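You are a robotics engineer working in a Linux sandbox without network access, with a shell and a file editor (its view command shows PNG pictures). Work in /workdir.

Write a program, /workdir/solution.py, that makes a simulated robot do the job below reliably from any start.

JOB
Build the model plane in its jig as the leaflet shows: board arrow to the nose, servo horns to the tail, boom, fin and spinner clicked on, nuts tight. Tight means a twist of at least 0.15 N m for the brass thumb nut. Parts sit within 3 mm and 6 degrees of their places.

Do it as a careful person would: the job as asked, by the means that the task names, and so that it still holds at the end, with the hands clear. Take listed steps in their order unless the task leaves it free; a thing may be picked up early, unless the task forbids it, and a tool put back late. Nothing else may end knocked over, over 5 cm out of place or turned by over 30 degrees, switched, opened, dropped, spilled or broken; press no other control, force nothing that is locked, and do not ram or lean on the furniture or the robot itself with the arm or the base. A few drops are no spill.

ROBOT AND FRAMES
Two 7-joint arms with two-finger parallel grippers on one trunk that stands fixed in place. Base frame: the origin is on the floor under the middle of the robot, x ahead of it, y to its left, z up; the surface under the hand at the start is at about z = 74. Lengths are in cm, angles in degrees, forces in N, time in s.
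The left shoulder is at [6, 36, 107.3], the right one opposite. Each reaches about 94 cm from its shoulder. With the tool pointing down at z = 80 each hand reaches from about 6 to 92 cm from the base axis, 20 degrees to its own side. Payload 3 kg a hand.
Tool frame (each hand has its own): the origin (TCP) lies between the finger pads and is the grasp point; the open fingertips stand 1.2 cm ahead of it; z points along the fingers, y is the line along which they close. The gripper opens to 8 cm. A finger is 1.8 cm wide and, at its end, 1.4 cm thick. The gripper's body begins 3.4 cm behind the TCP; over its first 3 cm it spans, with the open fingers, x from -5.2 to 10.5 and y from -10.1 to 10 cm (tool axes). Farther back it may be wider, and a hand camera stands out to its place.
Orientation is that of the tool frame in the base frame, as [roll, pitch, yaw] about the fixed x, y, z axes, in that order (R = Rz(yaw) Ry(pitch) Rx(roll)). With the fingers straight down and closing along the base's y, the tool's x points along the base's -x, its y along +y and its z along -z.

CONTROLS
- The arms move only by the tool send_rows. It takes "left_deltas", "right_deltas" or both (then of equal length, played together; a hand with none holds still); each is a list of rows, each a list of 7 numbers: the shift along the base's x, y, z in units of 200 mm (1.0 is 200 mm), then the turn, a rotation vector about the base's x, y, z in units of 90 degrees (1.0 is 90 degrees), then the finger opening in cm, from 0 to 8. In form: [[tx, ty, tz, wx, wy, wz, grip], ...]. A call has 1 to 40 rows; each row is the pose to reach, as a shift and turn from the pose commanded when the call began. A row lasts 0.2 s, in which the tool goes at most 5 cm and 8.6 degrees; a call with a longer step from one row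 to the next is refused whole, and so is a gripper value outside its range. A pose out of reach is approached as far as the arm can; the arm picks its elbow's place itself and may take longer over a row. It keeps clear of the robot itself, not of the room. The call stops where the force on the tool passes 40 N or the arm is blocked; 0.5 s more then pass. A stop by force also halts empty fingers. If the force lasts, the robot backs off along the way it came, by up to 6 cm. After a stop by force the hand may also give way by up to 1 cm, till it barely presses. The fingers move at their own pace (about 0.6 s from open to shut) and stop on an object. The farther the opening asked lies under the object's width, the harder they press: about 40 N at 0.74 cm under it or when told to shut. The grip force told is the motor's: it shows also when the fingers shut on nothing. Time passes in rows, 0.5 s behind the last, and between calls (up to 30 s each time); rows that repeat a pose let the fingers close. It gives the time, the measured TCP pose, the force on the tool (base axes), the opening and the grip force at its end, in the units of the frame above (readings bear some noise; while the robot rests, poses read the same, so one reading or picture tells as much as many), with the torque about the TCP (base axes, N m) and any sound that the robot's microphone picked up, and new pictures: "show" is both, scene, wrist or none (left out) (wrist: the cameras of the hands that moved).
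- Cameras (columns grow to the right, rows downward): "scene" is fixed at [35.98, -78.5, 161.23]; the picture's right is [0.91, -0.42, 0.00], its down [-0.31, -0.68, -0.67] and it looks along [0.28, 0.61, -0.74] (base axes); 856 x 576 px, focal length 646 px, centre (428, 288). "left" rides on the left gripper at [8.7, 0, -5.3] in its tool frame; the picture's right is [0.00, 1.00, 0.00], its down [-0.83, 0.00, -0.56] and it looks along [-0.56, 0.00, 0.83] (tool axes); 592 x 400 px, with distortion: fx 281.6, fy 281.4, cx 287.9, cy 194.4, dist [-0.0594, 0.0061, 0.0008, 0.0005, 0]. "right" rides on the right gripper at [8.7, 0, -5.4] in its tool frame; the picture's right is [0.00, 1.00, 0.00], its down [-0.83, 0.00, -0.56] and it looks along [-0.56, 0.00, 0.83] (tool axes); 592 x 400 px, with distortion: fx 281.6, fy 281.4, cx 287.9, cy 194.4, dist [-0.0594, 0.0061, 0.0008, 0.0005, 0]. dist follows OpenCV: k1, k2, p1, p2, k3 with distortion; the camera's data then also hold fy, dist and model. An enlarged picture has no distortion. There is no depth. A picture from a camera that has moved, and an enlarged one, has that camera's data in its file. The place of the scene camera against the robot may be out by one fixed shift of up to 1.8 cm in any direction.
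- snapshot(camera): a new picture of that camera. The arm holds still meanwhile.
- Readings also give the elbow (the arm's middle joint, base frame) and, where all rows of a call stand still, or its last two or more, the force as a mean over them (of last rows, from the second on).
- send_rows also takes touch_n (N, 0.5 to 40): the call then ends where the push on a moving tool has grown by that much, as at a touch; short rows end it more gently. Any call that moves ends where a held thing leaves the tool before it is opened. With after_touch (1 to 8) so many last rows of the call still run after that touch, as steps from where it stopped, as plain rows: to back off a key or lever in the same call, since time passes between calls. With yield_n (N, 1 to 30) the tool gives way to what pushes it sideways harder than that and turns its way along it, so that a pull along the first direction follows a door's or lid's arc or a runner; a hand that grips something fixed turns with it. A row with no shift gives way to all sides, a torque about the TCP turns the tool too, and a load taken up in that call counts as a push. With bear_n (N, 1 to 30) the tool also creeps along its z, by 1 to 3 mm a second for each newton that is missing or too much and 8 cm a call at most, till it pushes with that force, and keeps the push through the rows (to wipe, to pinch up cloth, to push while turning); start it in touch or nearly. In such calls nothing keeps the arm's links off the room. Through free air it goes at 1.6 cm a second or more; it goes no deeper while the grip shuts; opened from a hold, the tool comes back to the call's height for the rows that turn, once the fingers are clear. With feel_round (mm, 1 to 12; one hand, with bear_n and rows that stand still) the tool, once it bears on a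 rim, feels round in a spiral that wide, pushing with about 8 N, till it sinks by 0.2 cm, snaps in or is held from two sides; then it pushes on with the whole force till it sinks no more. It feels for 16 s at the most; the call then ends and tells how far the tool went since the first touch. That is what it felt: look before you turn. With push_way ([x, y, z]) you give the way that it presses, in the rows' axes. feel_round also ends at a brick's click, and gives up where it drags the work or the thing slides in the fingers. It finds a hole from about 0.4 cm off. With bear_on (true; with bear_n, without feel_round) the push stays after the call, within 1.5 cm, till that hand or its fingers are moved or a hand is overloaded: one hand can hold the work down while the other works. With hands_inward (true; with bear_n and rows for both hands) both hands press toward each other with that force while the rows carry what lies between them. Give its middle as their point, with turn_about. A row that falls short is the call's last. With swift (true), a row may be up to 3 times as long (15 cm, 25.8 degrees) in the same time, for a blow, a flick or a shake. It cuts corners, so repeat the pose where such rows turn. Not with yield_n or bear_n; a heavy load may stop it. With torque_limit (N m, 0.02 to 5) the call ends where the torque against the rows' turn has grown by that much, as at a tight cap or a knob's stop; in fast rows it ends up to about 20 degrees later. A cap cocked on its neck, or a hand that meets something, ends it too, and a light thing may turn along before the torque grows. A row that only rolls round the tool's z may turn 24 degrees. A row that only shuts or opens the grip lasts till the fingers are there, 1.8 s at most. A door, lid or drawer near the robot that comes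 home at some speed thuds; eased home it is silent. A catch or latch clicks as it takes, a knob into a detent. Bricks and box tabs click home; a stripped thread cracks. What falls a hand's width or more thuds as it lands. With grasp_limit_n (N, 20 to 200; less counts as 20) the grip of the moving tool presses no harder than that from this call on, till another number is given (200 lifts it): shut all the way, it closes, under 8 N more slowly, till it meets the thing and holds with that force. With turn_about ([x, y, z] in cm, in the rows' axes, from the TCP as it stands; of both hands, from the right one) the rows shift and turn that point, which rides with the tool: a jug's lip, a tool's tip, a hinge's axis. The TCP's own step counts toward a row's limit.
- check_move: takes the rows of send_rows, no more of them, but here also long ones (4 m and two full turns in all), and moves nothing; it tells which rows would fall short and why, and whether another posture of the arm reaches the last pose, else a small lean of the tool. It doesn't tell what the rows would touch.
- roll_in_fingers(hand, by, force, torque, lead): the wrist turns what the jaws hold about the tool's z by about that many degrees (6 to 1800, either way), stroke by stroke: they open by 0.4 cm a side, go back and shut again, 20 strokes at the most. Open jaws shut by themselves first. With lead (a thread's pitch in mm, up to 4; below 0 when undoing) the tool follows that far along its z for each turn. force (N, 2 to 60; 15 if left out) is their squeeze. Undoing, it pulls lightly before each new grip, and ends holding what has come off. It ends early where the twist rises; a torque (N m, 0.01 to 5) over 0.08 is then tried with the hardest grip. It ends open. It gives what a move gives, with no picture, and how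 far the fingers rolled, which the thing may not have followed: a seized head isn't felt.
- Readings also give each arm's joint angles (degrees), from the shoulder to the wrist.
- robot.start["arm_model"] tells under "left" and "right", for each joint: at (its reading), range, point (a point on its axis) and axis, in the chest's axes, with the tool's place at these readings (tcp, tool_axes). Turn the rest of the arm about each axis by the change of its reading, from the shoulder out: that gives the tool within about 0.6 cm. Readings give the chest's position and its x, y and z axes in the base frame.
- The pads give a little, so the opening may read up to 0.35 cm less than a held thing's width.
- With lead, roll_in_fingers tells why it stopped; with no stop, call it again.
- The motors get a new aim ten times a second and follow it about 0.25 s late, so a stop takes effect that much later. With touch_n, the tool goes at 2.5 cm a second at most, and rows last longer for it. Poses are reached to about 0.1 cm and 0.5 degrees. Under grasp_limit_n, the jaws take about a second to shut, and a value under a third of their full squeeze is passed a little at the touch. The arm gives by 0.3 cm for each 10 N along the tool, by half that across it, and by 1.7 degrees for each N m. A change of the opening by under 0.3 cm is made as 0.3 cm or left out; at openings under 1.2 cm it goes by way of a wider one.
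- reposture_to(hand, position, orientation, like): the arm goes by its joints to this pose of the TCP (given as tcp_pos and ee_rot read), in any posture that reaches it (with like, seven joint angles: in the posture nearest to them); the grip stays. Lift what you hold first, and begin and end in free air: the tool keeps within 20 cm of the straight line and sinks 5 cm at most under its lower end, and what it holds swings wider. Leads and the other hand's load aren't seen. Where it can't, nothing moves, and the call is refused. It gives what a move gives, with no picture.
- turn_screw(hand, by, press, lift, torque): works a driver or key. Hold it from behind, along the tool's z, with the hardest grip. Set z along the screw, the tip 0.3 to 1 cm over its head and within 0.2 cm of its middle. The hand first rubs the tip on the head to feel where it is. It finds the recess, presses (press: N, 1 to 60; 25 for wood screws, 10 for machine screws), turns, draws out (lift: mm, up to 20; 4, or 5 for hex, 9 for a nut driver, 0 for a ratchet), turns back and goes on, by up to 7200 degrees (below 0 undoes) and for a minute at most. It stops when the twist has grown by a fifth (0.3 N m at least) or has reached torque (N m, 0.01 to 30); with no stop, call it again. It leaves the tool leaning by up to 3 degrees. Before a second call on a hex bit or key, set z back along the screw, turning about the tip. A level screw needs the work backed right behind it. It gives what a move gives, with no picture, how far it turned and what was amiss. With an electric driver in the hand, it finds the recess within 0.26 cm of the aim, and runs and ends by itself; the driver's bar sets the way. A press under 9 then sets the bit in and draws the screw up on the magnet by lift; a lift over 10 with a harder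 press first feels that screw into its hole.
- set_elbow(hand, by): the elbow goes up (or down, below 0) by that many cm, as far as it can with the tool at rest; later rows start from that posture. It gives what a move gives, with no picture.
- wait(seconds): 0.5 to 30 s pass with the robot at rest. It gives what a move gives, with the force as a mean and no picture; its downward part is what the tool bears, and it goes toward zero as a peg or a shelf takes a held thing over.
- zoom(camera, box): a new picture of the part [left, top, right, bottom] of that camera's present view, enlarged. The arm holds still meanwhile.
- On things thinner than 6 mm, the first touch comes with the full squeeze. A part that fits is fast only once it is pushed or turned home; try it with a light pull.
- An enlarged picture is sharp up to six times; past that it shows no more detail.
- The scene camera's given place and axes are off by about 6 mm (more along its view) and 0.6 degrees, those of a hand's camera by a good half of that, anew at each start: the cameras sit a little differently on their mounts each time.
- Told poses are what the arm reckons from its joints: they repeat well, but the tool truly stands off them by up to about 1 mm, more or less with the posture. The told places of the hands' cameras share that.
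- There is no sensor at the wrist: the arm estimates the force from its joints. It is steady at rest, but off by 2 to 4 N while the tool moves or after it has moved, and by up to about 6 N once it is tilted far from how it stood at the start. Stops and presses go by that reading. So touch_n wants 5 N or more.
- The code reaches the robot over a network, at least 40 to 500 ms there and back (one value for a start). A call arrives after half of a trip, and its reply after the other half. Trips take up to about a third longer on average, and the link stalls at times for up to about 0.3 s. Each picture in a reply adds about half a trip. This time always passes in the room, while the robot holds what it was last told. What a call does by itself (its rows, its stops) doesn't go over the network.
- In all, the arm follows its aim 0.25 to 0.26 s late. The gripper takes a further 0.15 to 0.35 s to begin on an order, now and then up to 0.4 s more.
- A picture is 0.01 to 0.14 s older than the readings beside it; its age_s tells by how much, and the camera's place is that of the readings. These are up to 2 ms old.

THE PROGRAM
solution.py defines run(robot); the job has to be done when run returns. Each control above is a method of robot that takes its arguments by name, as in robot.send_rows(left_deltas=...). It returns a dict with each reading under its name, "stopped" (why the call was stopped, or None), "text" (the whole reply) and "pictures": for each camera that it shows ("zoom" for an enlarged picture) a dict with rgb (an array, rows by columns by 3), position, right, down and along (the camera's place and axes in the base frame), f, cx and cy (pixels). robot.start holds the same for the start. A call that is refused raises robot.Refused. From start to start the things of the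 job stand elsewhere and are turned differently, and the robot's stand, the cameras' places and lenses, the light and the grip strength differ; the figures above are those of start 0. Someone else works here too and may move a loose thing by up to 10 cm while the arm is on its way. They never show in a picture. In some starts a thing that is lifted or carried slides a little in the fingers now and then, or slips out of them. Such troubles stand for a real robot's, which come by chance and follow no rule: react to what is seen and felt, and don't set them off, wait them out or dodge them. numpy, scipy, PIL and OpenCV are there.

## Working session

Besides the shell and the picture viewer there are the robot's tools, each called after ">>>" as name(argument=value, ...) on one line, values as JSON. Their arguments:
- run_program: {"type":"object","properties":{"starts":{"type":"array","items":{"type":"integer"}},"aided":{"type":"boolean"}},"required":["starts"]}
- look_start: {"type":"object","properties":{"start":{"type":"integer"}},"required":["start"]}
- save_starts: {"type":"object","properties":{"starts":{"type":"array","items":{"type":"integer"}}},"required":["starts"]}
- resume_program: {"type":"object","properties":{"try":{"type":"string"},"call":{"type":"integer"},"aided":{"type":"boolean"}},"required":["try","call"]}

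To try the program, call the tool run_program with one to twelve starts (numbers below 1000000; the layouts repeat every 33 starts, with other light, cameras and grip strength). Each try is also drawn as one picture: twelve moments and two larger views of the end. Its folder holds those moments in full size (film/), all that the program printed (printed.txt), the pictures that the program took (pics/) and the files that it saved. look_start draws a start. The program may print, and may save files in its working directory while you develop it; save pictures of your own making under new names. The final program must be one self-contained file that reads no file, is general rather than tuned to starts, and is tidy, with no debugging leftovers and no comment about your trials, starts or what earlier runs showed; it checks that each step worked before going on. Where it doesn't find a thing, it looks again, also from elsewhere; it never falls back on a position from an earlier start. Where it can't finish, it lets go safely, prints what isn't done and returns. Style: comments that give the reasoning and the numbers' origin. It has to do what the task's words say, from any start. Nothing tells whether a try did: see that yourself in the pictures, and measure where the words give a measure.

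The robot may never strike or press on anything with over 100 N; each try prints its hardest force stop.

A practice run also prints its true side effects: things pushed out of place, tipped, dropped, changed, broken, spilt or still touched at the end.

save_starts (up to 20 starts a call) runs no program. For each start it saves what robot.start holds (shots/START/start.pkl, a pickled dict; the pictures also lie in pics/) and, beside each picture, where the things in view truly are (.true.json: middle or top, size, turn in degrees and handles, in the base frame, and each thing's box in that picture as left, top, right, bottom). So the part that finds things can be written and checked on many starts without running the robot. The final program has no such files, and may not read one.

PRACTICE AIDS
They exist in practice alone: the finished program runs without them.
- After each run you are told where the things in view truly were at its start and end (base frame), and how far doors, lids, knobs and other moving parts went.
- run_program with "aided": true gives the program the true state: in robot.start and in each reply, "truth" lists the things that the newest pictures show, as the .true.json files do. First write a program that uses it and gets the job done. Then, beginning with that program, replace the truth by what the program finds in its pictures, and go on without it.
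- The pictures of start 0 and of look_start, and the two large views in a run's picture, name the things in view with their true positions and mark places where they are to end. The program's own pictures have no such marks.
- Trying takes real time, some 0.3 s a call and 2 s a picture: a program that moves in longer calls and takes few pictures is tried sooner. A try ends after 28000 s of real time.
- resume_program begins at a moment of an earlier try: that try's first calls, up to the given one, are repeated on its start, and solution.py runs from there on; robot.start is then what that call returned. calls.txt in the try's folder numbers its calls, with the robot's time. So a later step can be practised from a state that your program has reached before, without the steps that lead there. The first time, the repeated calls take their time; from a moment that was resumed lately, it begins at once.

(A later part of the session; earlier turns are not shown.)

```bash
cd /workdir; sed -n 300,520p src/j_job.py; cat dev/tail.py; cat dev/build.py
```

```text
            home, others = drift @ part.kind.nearest(seat, part.T), [(shape, drift @ T) for shape, T in self.things(part)]
            # What stopped short in the hand may still stand there, or may have dropped home since.
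            fits = {cm: Fit(part.shape, shift(*cm * out) @ home, pictures, (0.06, 0.06, 0.4, 1.5, 1.5, 1.5), 0.7, axes,
                            home[:3, 3] + cm * out, others) for cm in ((0, felt) if felt > 0.9 and not fast else (0,))}
            start, fit = max(fits.items(), key=lambda item: item[1].support)
            if fit.count >= FEW:
                break
        self.log("  seat", f"{fit.support:.2f}/{fit.count}", fit.moved[:3] + start * Z, np.degrees(fit.moved[3:]))
        if fit.support < 0.4 and not fast:
            part.lose(seat[:3, 3])
            raise Trouble("it doesn't show in its place")
        # Pegs and pockets leave less slant than a picture from above can tell.
        moved = fit.moved * (1, 1, 1, 0, 0, 1) * (fit.support >= 0.4)
        part.T = inv(drift) @ fit.frame @ nudge(moved) @ inv(fit.frame) @ shift(*start * out) @ home
        return start + moved[2]

    def mount(self, step, move):
        """Puts the held part in its place, or pushes it on there, and checks that it is home and fast."""
        arm, part = move.arm, step.part
        arm.clicked = False
        if not part.pushes:
            self.insert(step, move)
        if step.fix == "thread":
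            fast = self.tighten(arm)
        else:
            if part.pushes or (step.fix == "click" or step.level) and not move.put.short:
                self.press(arm, step)
            fast = arm.clicked and step.fix == "click"
        part.pushes += 1
        self.let_go(arm, part, move.release)
        proud = self.check_seat(arm, step, fast)
        # The task allows 0.3 cm; a picture tells the depth to about 0.1.
        if fast and proud > 0.4:
            raise Failure(f"the {part.kind.name} is stuck {proud:.1f} cm short of its place")
        part.mounted = fast or step.fix is None and proud < 0.22

    def carry_out(self, part, move):
        """Makes a move and returns whether it went well.  If not, it gets to a state that the job can go on from."""
        self.log(part.kind.name, "mount" if move.put.step else "stick" if move.put.errand else type(move).__name__.lower(), describe(move))
        try:
            if isinstance(move, Push):
                self.approach(part, move)
                self.shove(part, move)
            else:
                self.take(part, move)
                if move.put.step:
                    self.mount(move.put.step, move)
                elif isinstance(move, Drag):
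                    self.draw_out(part, move)
                else:
                    if move.put.errand:
                        part.T = move.goal
                        self.rake(move.arm, part, move.put.errand)
                    self.set_down(part, move, move.goal)
            self.checkpoint()
            return True
        except Trouble as trouble:
            print(f"{part.kind.name}: {trouble}")
            self.log("  TROUBLE", trouble)
            self.failed.append(move)
            self.recover(part, move)
            self.checkpoint()
            return False

    def make_room(self, step, waiting, room):
        """Moves a neighbour of the step's part away, if that helps; returns whether it does."""
        blocker = self.blocker(step, waiting, room)
        if blocker:
            self.log(step.kind.name, "blocked by", blocker.kind.name)
            self.advance(blocker, False, (*waiting, step))
        return bool(blocker)

    def free(self, step, waiting):
        """Does something for a part that the hand can't get at: moves a neighbour away, or else pushes it with a
        finger that has very little room, or else with the boom or the bridge.  Returns whether there was a way."""
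        part = step.part
        arms = sorted(self.arms, key=lambda arm: np.linalg.norm(arm.chain.shoulder - part.T[:3, 3]))
        if self.make_room(step, waiting, 0.2):
            return True
        push = self.push(part, arms, 0.1)
        if push:
            self.carry_out(part, push)
        if push or self.make_room(step, waiting, 0.1):
            return True
        sticks = [other for kind in (BOOM, BRIDGE) for other in self.parts if other.kind is kind and other is not part and not other.mounted]
        for arm, stick in itertools.product(arms, sticks):
            for _ in range(4):
                self.find_lost()
                move = self.stick_move(stick, arm, part)
                went = move and self.carry_out(stick, move)
                if part.T is None:
                    return True
                if not move or went and move.put.errand:
                    break
        return False

    def find_lost(self):
        """Looks for the parts whose poses are unknown.  After a touch where all should be free, the loose parts
        round there are checked first, as one of them may have been moved."""
        while self.touches:
            pictures = list(self.look_round(np.r_[self.touches.pop()[:2], self.plane[2, 3]]))
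            for part in [part for part in self.parts if part.T is not None and not (part.mounted or part.pushes)]:
                fit = self.settle(part, part.T, pictures, 0.4)
                self.log("  review", part.kind.name, f"{fit.support:.2f}/{fit.count}", fit.moved[:3])
                if fit.count >= FEW and (fit.support < 0.45 or not part.kind.same(fit.T, part.T, 0.3, 25)):
                    part.lose(apply(part.T, part.shape.middle))
        for step in self.steps:
            if step.part.T is None:
                self.search(step)

    def attempt(self, step, mounting, waiting):
        """Does the next thing toward what `advance` is to do, and returns whether that is done."""
        part = step.part
        self.find_lost()
        if not (mounting or waiting or self.endangered(step)):
            return True
        # What doesn't go home when it is pushed on twice is lifted out and put in anew.
        move = 0 < part.pushes < (5 if step.level else 3) and self.second_grip(step)
        if not move:
            if part.pushes and step.level:
                raise Failure(f"the {part.kind.name} doesn't go home on its shaft")
            part.pushes = 0
            move = mounting and self.plan(step) or self.clearing(step)
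        if move:
            return self.carry_out(part, move) and bool(part.mounted or waiting)
        if not self.free(step, waiting):
            raise Failure(f"the {part.kind.name} lies where no hand can take it")
        return False

    def advance(self, step, mounting, waiting=()):
        """Mounts the step's part or, ahead of its turn, sees to it that it can be mounted then.
        If other steps are `waiting` for the room that the part takes up, it only goes out of their way."""
        for _ in range(16):
            try:
                if self.attempt(step, mounting, waiting):
                    return
            except Trouble as trouble:
                print(f"{step.kind.name}: {trouble}")
                self.log("  TROUBLE outside", trouble)
        raise Failure(f"the {step.kind.name} gave trouble time after time")

    def lay_down(self, arm):
        """Lowers whatever the hand may hold till it touches something, and lets it go."""
        if arm.holds:
            arm.feel(shift(0, 0, TABLE + 1.3 - arm.aim[2, 3]) @ arm.aim, 6, 0.4)
            arm.jaws(arm.gap + 0.7)
            arm.back_off(HOVER / 2)

    def recover(self, part, move):
        """After a trouble the hand draws back.  A part that it still holds goes back to the table by feel alone,
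        and is looked for anew like one that has slipped out."""
        arm, T, table = move.arm, move.source, self.plane[2, 3]
        if part.in_hand is None:
            arm.jaws(arm.opening if arm.grasp is None else move.opening)
            if np.linalg.norm((arm.tool - T @ move.hold)[:3, 3]) < HOVER - 1:
                arm.feel(move.hover[0], 12, 0.8)
            return
        try:
            if apply(T, part.shape.points)[:, 2].min() > table + 0.3:
                T = part.kind.grounded(shift(*self.spots(part, self.obstacles(part))[0] - apply(T, part.shape.middle)) @ T, table)
            if arm.holds:
                self.travel(arm, shift(0, 0, 6) @ T @ move.hold, part=part)
        finally:
            part.lose(arm.tool[:3, 3])
            self.lay_down(arm)

    def straighten(self, step):
        """Mounting the spinner can turn the propeller, which the leaflet shows upright.  If it has, the jaws close
        loosely round the upper blade, which is 1.6 cm wide at their tips, and swing it back."""
        part, seat = step.part, step.kind.nearest(self.target(step)[0], step.part.T)
        hub, back, part.mounted = apply(seat, part.shape.middle), shift(0, 0, -HOVER), False
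        arm, tool = min(((arm, pose(self.plane @ S @ DOWN, hub + 5.8 * Z)) for arm in self.arms for S in spins(2)),
                        key=lambda choice: sum(choice[0].chain.posture(choice[1] @ up)[1] for up in (np.eye(4), back)))
        self.park(self.other(arm))
        self.travel(arm, tool @ back)
        arm.jaws(5)
        for swings in range(4):
            pictures, others = self.views(arm, part, seat, hub + 2 * Z), self.things(part)
            fit = max((Fit(part.shape, seat @ turn(Z, angle), pictures, (0.1, 0.1, 0.15, 1, 1, 4), 0.4, seat, hub, others)
                       for angle in range(-56, 57, 8)), key=lambda fit: fit.proof)
            angle = np.degrees(rotvec(inv(seat) @ fit.T)[2])
            self.log("  propeller turned by %.1f" % angle, f"{fit.support:.2f}/{fit.count}", arm.side, arm.tool[:3, 0])
            if fit.support < 0.4:
                raise Failure("the propeller doesn't show upright")
            # The task allows 6 degrees; a picture tells the angle to about one.
            part.T, part.mounted = seat @ turn(Z, angle), abs(angle) < 5
            if abs(angle) < 3 or swings == 3:
                return
            # The hand leans with the blade by 25 degrees at most; a blade that slants more needs a wider gap.
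            leaning = np.clip(angle, -25, 25)
            start = pose(seat @ turn(Z, leaning) @ inv(seat) @ tool, apply(part.T @ inv(seat), tool[:3, 3]))
            self.travel(arm, start @ back)
            self.close_in(arm, start)
            arm.jaws(1.75 + abs(angle - leaning) / 20)
            arm.feel(tool)
            arm.jaws(5)
            arm.back_off(HOVER)

    def build(self):
        for k, step in enumerate(self.steps):
            # From the boom on, the plane overhangs the table: first clear away what would be caught under it.
            for later in self.steps[k + 1:] if step.kind is BOOM and not step.part.mounted else ():
                self.advance(later, False)
                self.checkpoint()
            if not step.part.mounted:
                self.advance(step, True)
        self.straighten(self.steps[-2])

    def finish(self):
        """Lets go of what is still held, takes the hands clear and tells what isn't done."""
        for arm in self.arms if self.plane is not None else ():
            try:
                self.lay_down(arm)
                self.park(arm)
            except Trouble as trouble:
                print(f"The {arm.side} hand isn't clear: {trouble}")
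        left = [step.kind.name for step in self.steps if not step.part.mounted]
        print(f"Not mounted: {', '.join(left)}." if left else "The plane is built.")

    def checkpoint(self):
        pass


def run(robot):
    job = Job(robot)
    try:
        job.take_stock()
        job.build()
    except (Trouble, Failure) as reason:
        print(f"The job can't be finished: {reason}.")
    finally:
        job.finish()
import sys,glob
s=''.join(open(f).read() for f in sorted(glob.glob('/workdir/src/*.py')))
if len(sys.argv)>1:
    s='import os; os.environ["OPENBLAS_NUM_THREADS"]="1"\n'+s+open('/workdir/dev/rec.py').read()+''.join(open('/workdir/dev/'+a).read() for a in sys.argv[1:])
compile(s,'solution.py','exec'); open('/workdir/solution.py','w').write(s); print(len(s.splitlines()),'lines')
```

```bash
cd /workdir; cat src/i_plan.py
```

```text
# ----------------------------------------------------------------------------------------------
# Choosing arm and grip for a part, and the stops on the table that it may need on its way.
# ----------------------------------------------------------------------------------------------

# From this far back along the tool the camera sees a part at 37 degrees to the fingers.
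HOVER = 6.5


def lean(R):
    """The cost of tool axes: fingers straight down are best, and the line that they close along should be level."""
    down, tilt = np.degrees(np.arccos(np.clip(-R[..., 2, 2], -1, 1))), np.degrees(np.arcsin(np.minimum(np.abs(R[..., 2, 1]), 1)))
    return np.where((down < 92) & (tilt < 22), (down / 55) ** 2 + (tilt / 15) ** 2, np.inf)


class Stance:
    """An arm's way to stand at a part in the pose T: the margins' costs over a grip's shifts, and all other cost."""

    def __init__(self, T, crowding, cost):
        self.T, self.crowding, self.cost = T, crowding, cost


class Station:
    """Where a part is taken or left: any of some poses, which it leaves or enters by the shift `out`.
    That of a `step` is its seat, or lies `short` of it.  A part that comes here on an `errand` serves as a stick
    on its way, and has to reach 7 cm ahead of the TCP for that: then the gripper's body passes over the fuselage."""

    def __init__(self, bench, poses, obstacles, margins, out=3 * Z, step=None, short=0.0):
        self.bench, self.poses, self.obstacles, self.margins = bench, np.array(poses), obstacles, margins
        self.out, self.step, self.short, self.errand, self.known = out, step, short, None, {}
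        self.upright = step is not None and step.fix == "thread"
        middle = self.poses[:, :3, 3].mean(0)
        self.points = obstacles.points[np.sum((obstacles.points - middle) ** 2, 1) < 34 ** 2]
        self.arms = [arm for arm in bench.arms if np.linalg.norm((middle - arm.chain.shoulder)[:2]) < 104]

    def leans(self, grip):
        costs = lean(self.poses @ grip.T) + (np.inf if self.errand and grip.ahead < 7 else 0)
        return np.where(costs < 1e-3, costs, np.inf) if self.upright else costs

    def stances(self, grip, arm):
        """The few best ways for that arm to stand here with that grip."""
        if grip not in self.known:
            self.known[grip] = [Stance(T, grip.crowding(T, self.points, self.bench.plane[2, 3], self.margins)
                                       + np.where(self.upright * grip.sideways, np.inf, 0)[:, None], cost)
                                for T, cost in zip(self.poses, self.leans(grip)) if cost < np.inf]
        if (grip, arm) not in self.known:
            found = []
            for stance in self.known[grip]:
                costs = grip.costs + stance.crowding
                tool = stance.T @ grip.at(costs.argmin())
                if costs.min() < np.inf and np.linalg.norm((tool[:3, 3] - arm.chain.shoulder)[:2]) < 90 \
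                        and self.obstacles.walled(apply(tool, PALM.points)) > 0.3:
                    q, strain = arm.chain.posture(tool)
                    if strain < 8 and self.obstacles.arm_gap(arm, q) > -0.5:
                        found.append((costs.min(), Stance(stance.T, stance.crowding, stance.cost + 0.4 * strain)))
            self.known[grip, arm] = [stance for _, stance in sorted(found, key=lambda f: f[0] + f[1].cost)[:5]]
        return self.known[grip, arm]

    def margin(self, cost):
        return next(margin for margin in self.margins if margin.cost == cost)


class Move:
    """One arm carries a part from `source` to `goal`, with the tool at `hold` in the part's frame."""

    stick = None

    def __init__(self, arm, grip, take, taken, put, left):
        costs = grip.costs + taken.crowding + left.crowding
        index = costs.argmin()
        self.cost = costs.flat[index] + taken.cost + left.cost
        if self.cost < np.inf:
            self.arm, self.grip, self.hold, self.source, self.goal = arm, grip, grip.at(index), taken.T, left.T
            self.take, self.put, self.shape, self.site = take, put, grip.shape, grip.T[:3, 3]
            self.opening = min(grip.width + 2 * take.margin(taken.crowding.flat[index]).pads, 8)
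            self.release = min(grip.width + 2 * put.margin(left.crowding.flat[index]).pads, 8)

    def __lt__(self, other):
        return self.cost < other.cost

    def follow(self, T, q, shifted, reserve=7):
        """The pose and posture after a straight shift, or None if the arm can't follow it all the way."""
        for s in np.linspace(0, 1, 5):
            here, last = shift(*s * shifted) @ T, q
            q = None if last is None else self.arm.chain.posture(here, last, reserve)[0]
            if q is None or np.abs(q - last).max() > 30 or self.take.obstacles.arm_gap(self.arm, q) < -0.6:
                return None
        return here, q

    def comes_and_goes(self, bench, taking, leaving):
        """Whether the empty hand gets to the part, by way of its `hover`, and away from it afterwards.
        What has gone wrong twice isn't tried a third time."""
        arm, parked = self.arm, (self.arm.parking, self.arm.parked)
        tried = [move.source @ move.hold for move in bench.failed if move.arm is arm and move.shape is self.shape]
        if sum(np.linalg.norm((T - taking[0])[:3, 3]) < 2 and angle_between(T, taking[0]) < 15 for T in tried) > 1 \
                or min(self.take.obstacles.hand_gaps(taking[0], self.opening)) < 0:
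            return False
        self.hover, back = (self.follow(T, q, -cm * T[:3, 2], 2) for (T, q), cm in ((taking, HOVER), (leaving, HOVER / 2)))
        return bool(self.hover and back
                    and bench.route(arm, parked, self.hover, self.take.obstacles.beside(self.shape, self.source),
                                    self.opening if self.stick else 8, self.stick)
                    and bench.route(arm, back, parked, self.put.obstacles.beside(self.shape, self.goal), self.release, self.stick))

    def works(self, bench):
        """Follows the whole move through, and keeps the pose and posture `above` its goal."""
        taking, leaving = ((T, self.arm.chain.posture(T)[0]) for T in (self.source @ self.hold, self.goal @ self.hold))
        self.above = self.follow(*leaving, self.put.out)
        return bool(self.above and self.comes_and_goes(bench, taking, leaving) and bench.route(
            self.arm, taking, self.above, self.take.obstacles, self.grip.width, (self.shape, inv(self.hold))))

    def swept(self):
        """The poses that the tool and the part go through near where the part lies."""
        return [self.source @ self.hold @ shift(0, 0, -back) for back in np.linspace(0, HOVER, 5)], [self.source]


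class Drag(Move):
    """A move that draws a part along just over the table.  The jaws may stand askew, and then turn it as they shut."""

    LIFT = 0.25

    def __init__(self, arm, grip, take, taken):
        super().__init__(arm, grip, take, taken, take, taken)
        tool, site = self.source @ self.hold, apply(self.source, grip.T[:3, 3])
        across = self.source[:3, grip.axis] * np.sign(grip.T[grip.axis, 1])
        self.turned = shift(*site) @ turn(Z, np.degrees(swing(Z, across, tool[:3, 1]))) @ shift(*-site) @ self.source

    def swept(self):
        way = (self.goal - self.source)[:3, 3]
        shifts = [shift(*s * way + self.LIFT * Z) for s in np.linspace(0, 1, 2 + int(np.linalg.norm(way)))]
        return ([S @ self.source @ self.hold for S in shifts] + super().swept()[0],
                [S @ T for S in shifts for T in (self.source, self.turned)])

    def works(self, bench):
        obstacles, (tools, poses) = self.take.obstacles, self.swept()
        if any(obstacles.gap(self.shape, T) < (0.1 if k > 3 else -0.1) for k, T in enumerate(poses)) \
                or any(np.any(np.less(obstacles.hand_gaps(T, self.opening), (0.1, 0.4))) for T in tools[1:]):
            return False
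        taking = self.source @ self.hold, self.arm.chain.posture(self.source @ self.hold)[0]
        leaving = self.follow(*taking, (self.goal - self.source)[:3, 3])
        return bool(leaving) and self.comes_and_goes(bench, taking, leaving)


class Push(Drag):
    """A finger pushes a part along the table with one of its four sides.  With the jaws open, most of the gripper's
    body stands to one side of that finger, so this works in corners where no grip does.  Where even that finds no
    room, or no reach, a long part in the hand serves as a `stick`: that is its shape and its pose in the tool.

    The `numbers` are the tool's yaw, pitch and roll, the finger's place along the tool's y, how high the tip stays
    over the table and how far beside the part's middle, and the length of the push."""

    LOW, HIGH = np.array([(-180, -35, -30, -4, 0.2, -0.4, 2.5), (180, 52, 30, 4, 1.0, 0.4, 17)])

    def __init__(self, arm, part, take, stick, side, numbers):
        self.arm, self.shape, self.source, self.take, self.put = arm, part.shape, part.T, take, take
        self.stick, self.side, self.numbers, self.site = stick, side, numbers, part.shape.middle
        yaw, pitch, roll, offset, lift, beside, length = numbers
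        R = turn(Z, yaw) @ turn(X, roll) @ turn(Y, pitch) @ DOWN
        self.opening = self.release = arm.gap if stick else 2 * abs(offset)
        self.way = unit(apply(R, side) * (1, 1, 0))
        self.goal = shift(*length * self.way) @ part.T
        # Coordinates along the push, across it and up from what the part lies on, under its middle.
        frame = pose(np.c_[self.way, np.cross(Z, self.way), Z], np.r_[apply(part.T, self.site)[:2], part.level])
        body = apply(inv(frame) @ part.T, part.shape.cloud)
        body = body[np.abs(body[:, 1]) < 1]
        tips = ([(stick[0], R @ stick[1])] if stick else []) + fingers(R, self.opening)[::1 if offset > 0 else -1]
        tips = [apply(T, shape.cloud) @ frame[:3, :3] for shape, T in tips]
        z, lowest, top = lift - min(tip[:, 2].min() for tip in tips), tips[0][:, 2].min(), body[:, 2].max(initial=0)
        face = tips[0][tips[0][:, 2] < lowest + np.clip(top - lowest - z, 0.3, 1.5)]
        # A stick's far end is known less well than a finger, and one that lies nearly level has no end to push with.
        place = (body[:, 0].min(initial=0) - (0.8 if stick else 0.45) - face[:, 0].max(), beside - face[:, 1].mean(), z)
        # A part that is only caught by its upper third rolls aside.
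        self.overlap = 0.65 * top + 0.15 - z - tips[0][np.abs(tips[0][:, 1] + place[1]) < 0.25, 2].min(initial=9)
        self.hold = inv(part.T) @ pose(R, apply(frame, place))
        # A side that slants may tip the part or ride up on it.
        self.cost = (apply(R, side)[2] / 0.45) ** 2 + (pitch / 50) ** 2 + (roll / 30) ** 2 + lift + abs(beside) + length / 12 \
            + max(np.ptp(face[:, :2], axis=0).max() - 4, 0) + 5 * max(0.35 - lift, 0) * bool(stick)

    def room(self, obstacles, tool):
        gaps = np.add(obstacles.hand_gaps(tool, self.opening), (0.1, -0.1))
        return min(*gaps, obstacles.gap(self.stick[0], tool @ self.stick[1]) - 0.1) if self.stick else min(gaps)

    def margins(self, empty, full):
        """The room to spare at places along the way, among obstacles without the part and with it."""
        start, way = self.source @ self.hold, (self.goal - self.source)[:3, 3]
        yield self.overlap
        # The likeliest to fail come first.  A board of the jig is 1.2 cm thick, so it can't be missed between places.
        between = [(along, 0) for along in np.linspace(0, 1, 2 + int(np.linalg.norm(way) / 1.2))[1:-1]]
        for along, back in ((0, 0), (1, 0), *between[1::3], (0, 2), (0, 4), (0, HOVER), (1, 2), (1, 4), *between[::3], *between[2::3]):
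            tool = shift(*along * way) @ start @ shift(0, 0, -back)
            yield self.arm.chain.slack(tool) + 0.1
            yield self.room(empty if along else full, tool)
        # Far out, the wrist comes down over the fuselage.
        for along in (0, 1):
            q = self.arm.chain.posture(shift(*along * way) @ start, reserve=2)[0]
            yield 0 if q is None else (empty.arm_gap(self.arm, q) + 1) / 4

    def swept(self):
        way = (self.goal - self.source)[:3, 3]
        poses = [shift(*s * way) @ self.source for s in np.linspace(0, 1, 2 + int(2 * np.linalg.norm(way)))]
        return [T @ self.hold for T in poses] + Move.swept(self)[0], poses

    def works(self, bench):
        start, way = self.source @ self.hold, (self.goal - self.source)[:3, 3]
        taking = start, self.arm.chain.posture(start, reserve=2)[0]
        leaving = self.follow(*taking, way, 2)
        return bool(leaving) and all(self.room(self.take.obstacles, tool) > 0.04 for tool in self.swept()[0]) \
            and self.comes_and_goes(bench, taking, leaving)


class Places:
    """How awkward it would be to take a part that was shifted over the table, and how far it can slide each way."""

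    def __init__(self, bench, part):
        self.bench, self.middle, things = bench, apply(part.T, part.shape.middle), bench.obstacles(part)
        self.outline = apply(part.T, part.shape.cloud)[::5, :2]
        things.around(self.middle, 32 + part.shape.radius)
        # The gripper's body comes down to 4 cm over the table and reaches 10.3 cm to each side.
        self.tall, self.every = (np.unique(np.round(2 * things.points[things.points[:, 2] > part.level + z, :2]), axis=0) / 2
                                 for z in (3.7, -1))
        self.every, least = cKDTree(self.every), min(things.gap(part.shape, part.T) - 0.03, 0.1)
        self.free = [next((cm - 0.5 for cm in np.arange(0.5, 18, 0.5) if not bench.on_table(self.middle + cm * way)
                           or things.gap(part.shape, shift(*cm * way) @ part.T) < least), 18) for way in ring(0, 0, 0, 1, 72)]
        self.here = self.cost(np.zeros(3))

    def cost(self, way):
        reach = min(np.linalg.norm((self.middle + way - arm.chain.shoulder)[:2]) for arm in self.bench.arms)
        (x, y), narrow = (self.tall - (self.middle + way)[:2]).T, np.zeros(6)
        # How far tall things reach into a circle of 12 cm, along each of six lines through its middle.
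        np.maximum.at(narrow, (np.degrees(np.arctan2(y, x)) // 30 % 6).astype(int), 12 - np.hypot(x, y))
        return narrow.max() / 4 + narrow.mean() / 2 + max(reach - 75, 0) / 2 + max(35 - reach, 0) \
            + max(3 - self.every.query(self.outline + way[:2], distance_upper_bound=3)[0].min(), 0) / 2

    def gain(self, way):
        """How much better the place at the end of that shift is; nothing if the part can't slide there."""
        free = self.free[round(np.degrees(np.arctan2(way[1], way[0])) / 5) % 72]
        return self.here - self.cost(way) if np.linalg.norm(way) <= free else 0


def moves(kind, take, put):
    """The moves from one station to another, about in the order of their cost."""
    bounds = [(grip.cost + take.leans(grip).min() + put.leans(grip).min(), grip) for grip in kind.grips]
    waiting = []
    for bound, grip in sorted((b for b in bounds if b[0] < np.inf), key=lambda b: b[0]):
        # What a grip costs beyond this bound is seldom under 0.5.
        while waiting and waiting[0].cost < bound + 0.5:
            yield heapq.heappop(waiting)
        for arm in take.arms:
            if arm in put.arms and grip.costs.min() < np.inf:
                for taken in take.stances(grip, arm):
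                    for move in (Move(arm, grip, take, taken, put, left) for left in put.stances(grip, arm)):
                        if move.cost < np.inf:
                            heapq.heappush(waiting, move)
    yield from sorted(waiting)


class Planner(Bench):
    def __init__(self, robot):
        super().__init__(robot)
        self.steps, self.failed, self.touches, spare = leaflet_steps(), [], [], list(self.parts)
        for step in self.steps:
            step.part = spare.pop([part.kind for part in spare].index(step.kind))

    def target(self, step):
        """Where the step's part belongs, and the way out from there."""
        base = self.plane if step.on is None else step.on.part.T if step.on.part.mounted else self.target(step.on)[0]
        return base @ step.place, base[:3, :3] @ step.out

    def coming(self, steps):
        """The parts of those steps that are still to do, as they will stand."""
        return [(step.kind.shape, self.target(step)[0]) for step in steps if not step.part.mounted]

    def source(self, part, T, obstacles, margins=TAKING):
        return Station(self, [T @ S for S in part.kind.alike], obstacles, margins)

    def seat(self, step, obstacles, short=0.0):
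        """The station at the step's place, or `short` of it for a grip that can't go the whole way."""
        T, out = self.target(step)
        return Station(self, [shift(*short * out) @ T @ S for S in step.kind.alike], obstacles, LEAVING,
                       (step.lead + 1 - short) * out, step, short)

    def surroundings(self, step):
        """The things round the step's part as they will stand at its turn."""
        earlier = [other for other in self.steps[:self.steps.index(step)] if not other.part.mounted]
        return Obstacles(self.plane, self.things(step.part, *[other.part for other in earlier]) + self.coming(earlier))

    def seats(self, step):
        """The step's seat, and one short of it where pegs or a pocket would hold the part there."""
        then, holds = self.surroundings(step), step.lead > 1.05 and not step.level
        return [self.seat(step, then, short) for short in (0, 0.55)[:1 + holds]]

    def spots(self, part, obstacles):
        """Free places on the table, away from the plane as it will be: two in easy reach of both arms, one of each."""
        things = Obstacles(self.plane, obstacles.things + self.coming(self.steps))
        spots = apply(self.plane, list(itertools.product(np.arange(-52, 46, 2.0), np.arange(-38 + part.shape.radius, 20, 2), [0])))
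        free = cKDTree(things.points[:, :2]).query(spots[:, :2])[0] - part.shape.radius
        spots, costs = spots[free > 2], np.maximum(9 - free[free > 2], 0) / 2
        away = np.linalg.norm(spots - part.T[:3, 3], axis=1)
        each = []
        for arm in self.arms:
            reach, apart = (np.linalg.norm((spots - point)[:, :2], axis=1) for point in (arm.chain.shoulder, self.other(arm).parking[:3, 3]))
            each.append(np.maximum(reach - 62, 0) / 8 + np.maximum(42 - reach, 0) / 6 + np.maximum(32 - apart, 0) / 3)
        chosen = []
        for awkward in (np.max(each, 0), np.max(each, 0), *each):
            chosen += itertools.islice((spot for spot in spots[np.argsort(costs + awkward + away / 60)]
                                        if all(np.linalg.norm(spot - other) > 12 for other in chosen)), 1)
        return chosen

    def stops(self, part, obstacles):
        """Stations on the table, for each way that the part can lie.  The hand can turn a part by some 85 degrees
        between two stops, so the part may also be left on an edge, to rock the last 14 degrees by itself."""
        stations, table = [], self.plane[2, 3]
        for spot in self.spots(part, obstacles):
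            for rest in part.kind.rests:
                centred = shift(*-apply(rest, part.shape.middle)[:2]) @ rest
                tilts = [turn(axis, 14 * s) for axis in (X, Y) for s in SIDES]
                for count, rocks in ((18, [np.eye(4)]), (8, tilts))[:1 + (rest[2, :3] @ part.T[2, :3] < 0.7)]:
                    poses = [part.kind.grounded(shift(*spot) @ S @ rock @ centred, table) for S in spins(count) for rock in rocks]
                    stations.append(Station(self, poses, obstacles, LEAVING[:1]))
        return stations

    def onward(self, part, take, via, seats, count, limit):
        """The first move of a way to one of the seats by `count` of the stops, whose last move costs under the limit."""
        if not count:
            for seat in seats:
                cheap = itertools.takewhile(lambda move: move.cost < limit, moves(part.kind, take, seat))
                sound = (move for move in cheap if move.cost + 3 * move.grip.cost < limit)
                for move in itertools.islice(sound, 12):
                    if move.works(self):
                        return move
            return None
        for stop in via:
            tried = [take.poses[0]]
            for move in itertools.islice(moves(part.kind, take, stop), 80):
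                if len(tried) < 6 and time.process_time() < self.patience \
                        and not any(part.kind.same(move.goal, goal, 1, 50) for goal in tried) and move.works(self):
                    tried.append(move.goal)
                    # The part won't lie just as planned, so the hand must have the wider margin there.
                    there = self.source(part, part.kind.settled(move.goal, self.plane[2, 3]),
                                        (stop if count > 1 else seats[0]).obstacles, TAKING[:1])
                    if self.onward(part, there, via, seats, count - 1, limit):
                        return move
        return None

    def ways(self, part, obstacles, seats, tries):
        """The first move toward one of the seats, for the first of these (stops, limit) pairs that has one, or None."""
        take, via = self.source(part, part.T, obstacles), self.stops(part, obstacles)
        for count, limit in tries:
            self.patience = time.process_time() + 2 * limit + 5
            move = self.onward(part, take, via, seats, count, limit)
            if move:
                return move
        return None

    def plan(self, step):
        """The next move for the step's part, as things will stand at the step's turn, or None.
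        A stop on the table is worth it where it leads to a much better hold."""
        return self.ways(step.part, self.surroundings(step), self.seats(step), ((0, 5), (1, 5), (0, 14), (1, 14), (2, 14)))

    def clearing(self, step, room=0.2):
        """A move that takes the step's part from its place now, best to where it can be mounted from, or None.
        If it has to be a push, that leaves the hand so much `room`."""
        part, now = step.part, self.obstacles(step.part)
        take = self.source(part, part.T, now)
        # What lies upside down is best turned onto its side.
        via = sorted(self.stops(part, now), key=lambda stop: part.T[2, 2] < -0.7 and abs(stop.poses[0][2, 2]) > 0.5)
        anywhere = next((move for stop in via for move in itertools.islice(moves(part.kind, take, stop), 12) if move.works(self)), None)
        if anywhere:
            return self.ways(part, now, self.seats(step), ((1, 5), (1, 14))) or anywhere
        return self.drag(part, take) or self.push(part, take.arms, room)

    def endangered(self, step):
        """Whether the step's part lies where the plane will grow, or where it will be out of the hand's way by then."""
        ahead = self.coming(self.steps[:self.steps.index(step)])
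        return Obstacles(self.plane, ahead).gap(step.kind.shape, step.part.T) < 1.5 or not self.plan(step)

    def drag(self, part, take):
        """A way to draw a part that no grip can lift to where the hand has room and reach for it, or None."""
        places, ways = Places(self, part), np.vstack([ring(0, 0, 0, r, 24) for r in (3, 6, 9, 13, 17)])
        gains = np.array([places.gain(way) - np.linalg.norm(way) / 15 for way in ways])
        goals = [shift(*ways[k]) for k in np.argsort(-gains) if gains[k] > 0.5]
        self.patience = time.process_time() + 60
        # The better half of the places is worth a search through all the pinches.
        for some in filter(None, (goals[:len(goals) // 2:1 + len(goals) // 30], goals[len(goals) // 2::1 + len(goals) // 20])):
            for grip in part.kind.pinches(part.T[2, :3]) if time.process_time() < self.patience else ():
                for arm in take.arms if take.leans(grip).min() < np.inf and grip.costs.min() < np.inf else ():
                    for move in (Drag(arm, grip, take, taken) for taken in take.stances(grip, arm)[:2]):
                        for goal in some:
                            move.goal = goal @ move.source
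                            if move.works(self):
                                return move
        return None

    def push(self, part, arms, wanted, stick=None):
        """A way to push a part to a better place with the `wanted` room to spare, or None.  That room is often a narrow
        one among seven numbers: many tries are strewn over their ranges, then the better ones are varied ever less."""
        places, random = Places(self, part), self.random
        take = self.source(part, part.T, self.obstacles(part))
        empty = Obstacles(self.plane, take.obstacles.things, 0.8).around(places.middle, 45 if stick else 36)
        full = empty.beside(part.shape, part.T).around(places.middle, 35 if stick else 24)

        def rated(push, bar):
            gain = places.gain((push.goal - push.source)[:3, 3])
            base, least = min(gain, 5) - push.cost if gain > 0.2 * places.here else -np.inf, 0.6
            for margin in push.margins(empty, full) if base > -np.inf else ():
                least = min(least, margin)
                if base + 12 * least < bar:
                    break
            return base + 12 * least, least, push

        span, tries = Push.HIGH - Push.LOW, []
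        for arm, side in itertools.product(arms, (X, -X, Y, -Y)):
            tries += heapq.nlargest(8, (rated(Push(arm, part, take, stick, side, Push.LOW + span * random.random(7)), -25)
                                        for _ in range(1000)), key=lambda t: t[0])
        for keep, step in ((48, 0.12), (28, 0.06), (16, 0.03), (12, 0.015)):
            tries = heapq.nlargest(keep, (t for t in tries if t[0] > -np.inf), key=lambda t: t[0])
            for k, _ in itertools.product(range(len(tries)), range(90)):
                merit, _, push = tries[k]
                varied = push.numbers + span * step * (0.4, 1, 1, 2, 2, 3, 2) * random.normal(size=7) * (random.random(7) < 0.5)
                varied[1:] = np.clip(varied, Push.LOW, Push.HIGH)[1:]
                tries[k] = max(tries[k], rated(Push(push.arm, part, take, stick, push.side, varied), merit), key=lambda t: t[0])
        self.log("  pushes", [(round(m, 1), round(l, 2)) for m, l, _ in sorted(tries, key=lambda t: -t[0])[:5]])
        return next((push for _, least, push in sorted(tries, key=lambda t: -t[0]) if least > wanted and push.works(self)), None)

    def stick_move(self, stick, arm, errand):
        """The next move toward having that long part in this arm's hand as a stick, or None."""
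        now = self.obstacles(stick)
        ends = [stop for stop in self.stops(stick, now) if arm in stop.arms]
        for stop in ends:
            stop.arms, stop.errand = [arm], errand
        return self.ways(stick, now, ends, ((0, 14), (1, 14))) if ends else None

    def second_grip(self, step):
        """A move that takes the step's part where it stands, not quite home, with room to push it on."""
        part, (T, out), obstacles = step.part, self.target(step), self.obstacles(step.part)
        proud = (part.T - T)[:3, 3] @ out
        for short in (0, 0.15, 0.55) if proud > 0.8 else (0, 0.15):
            seat = self.seat(step, obstacles, short)
            for move in itertools.islice((m for m in moves(part.kind, seat, seat) if m.source is m.goal), 12):
                if move.works(self):
                    move.source = shift(*(proud - short) * out) @ move.goal
                    return move
        return None

    def blocker(self, step, staying, room):
        """The step of the loose part that is most in the way of the hand at this step's part, or None."""
        near = {other: other.part.T for other in self.steps if other is not step and other not in staying
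                and not other.part.mounted and other.part.T is not None
                and np.linalg.norm((other.part.T - step.part.T)[:3, 3]) < 20 + other.kind.shape.radius}
        for other in near:
            other.part.T = None
        move = near and self.clearing(step, room)
        for other, T in near.items():
            other.part.T = T
        if not move:
            return None
        tools, poses = move.swept()
        gaps = {}
        for other, T in near.items():
            thing = Obstacles(self.plane, [(other.kind.shape, T)])
            gaps[other] = min(*(min(thing.hand_gaps(tool, move.opening)) for tool in tools),
                              *(thing.gap(step.kind.shape, place) for place in poses))
        return min(gaps, key=gaps.get) if min(gaps.values()) < 2 else None
```

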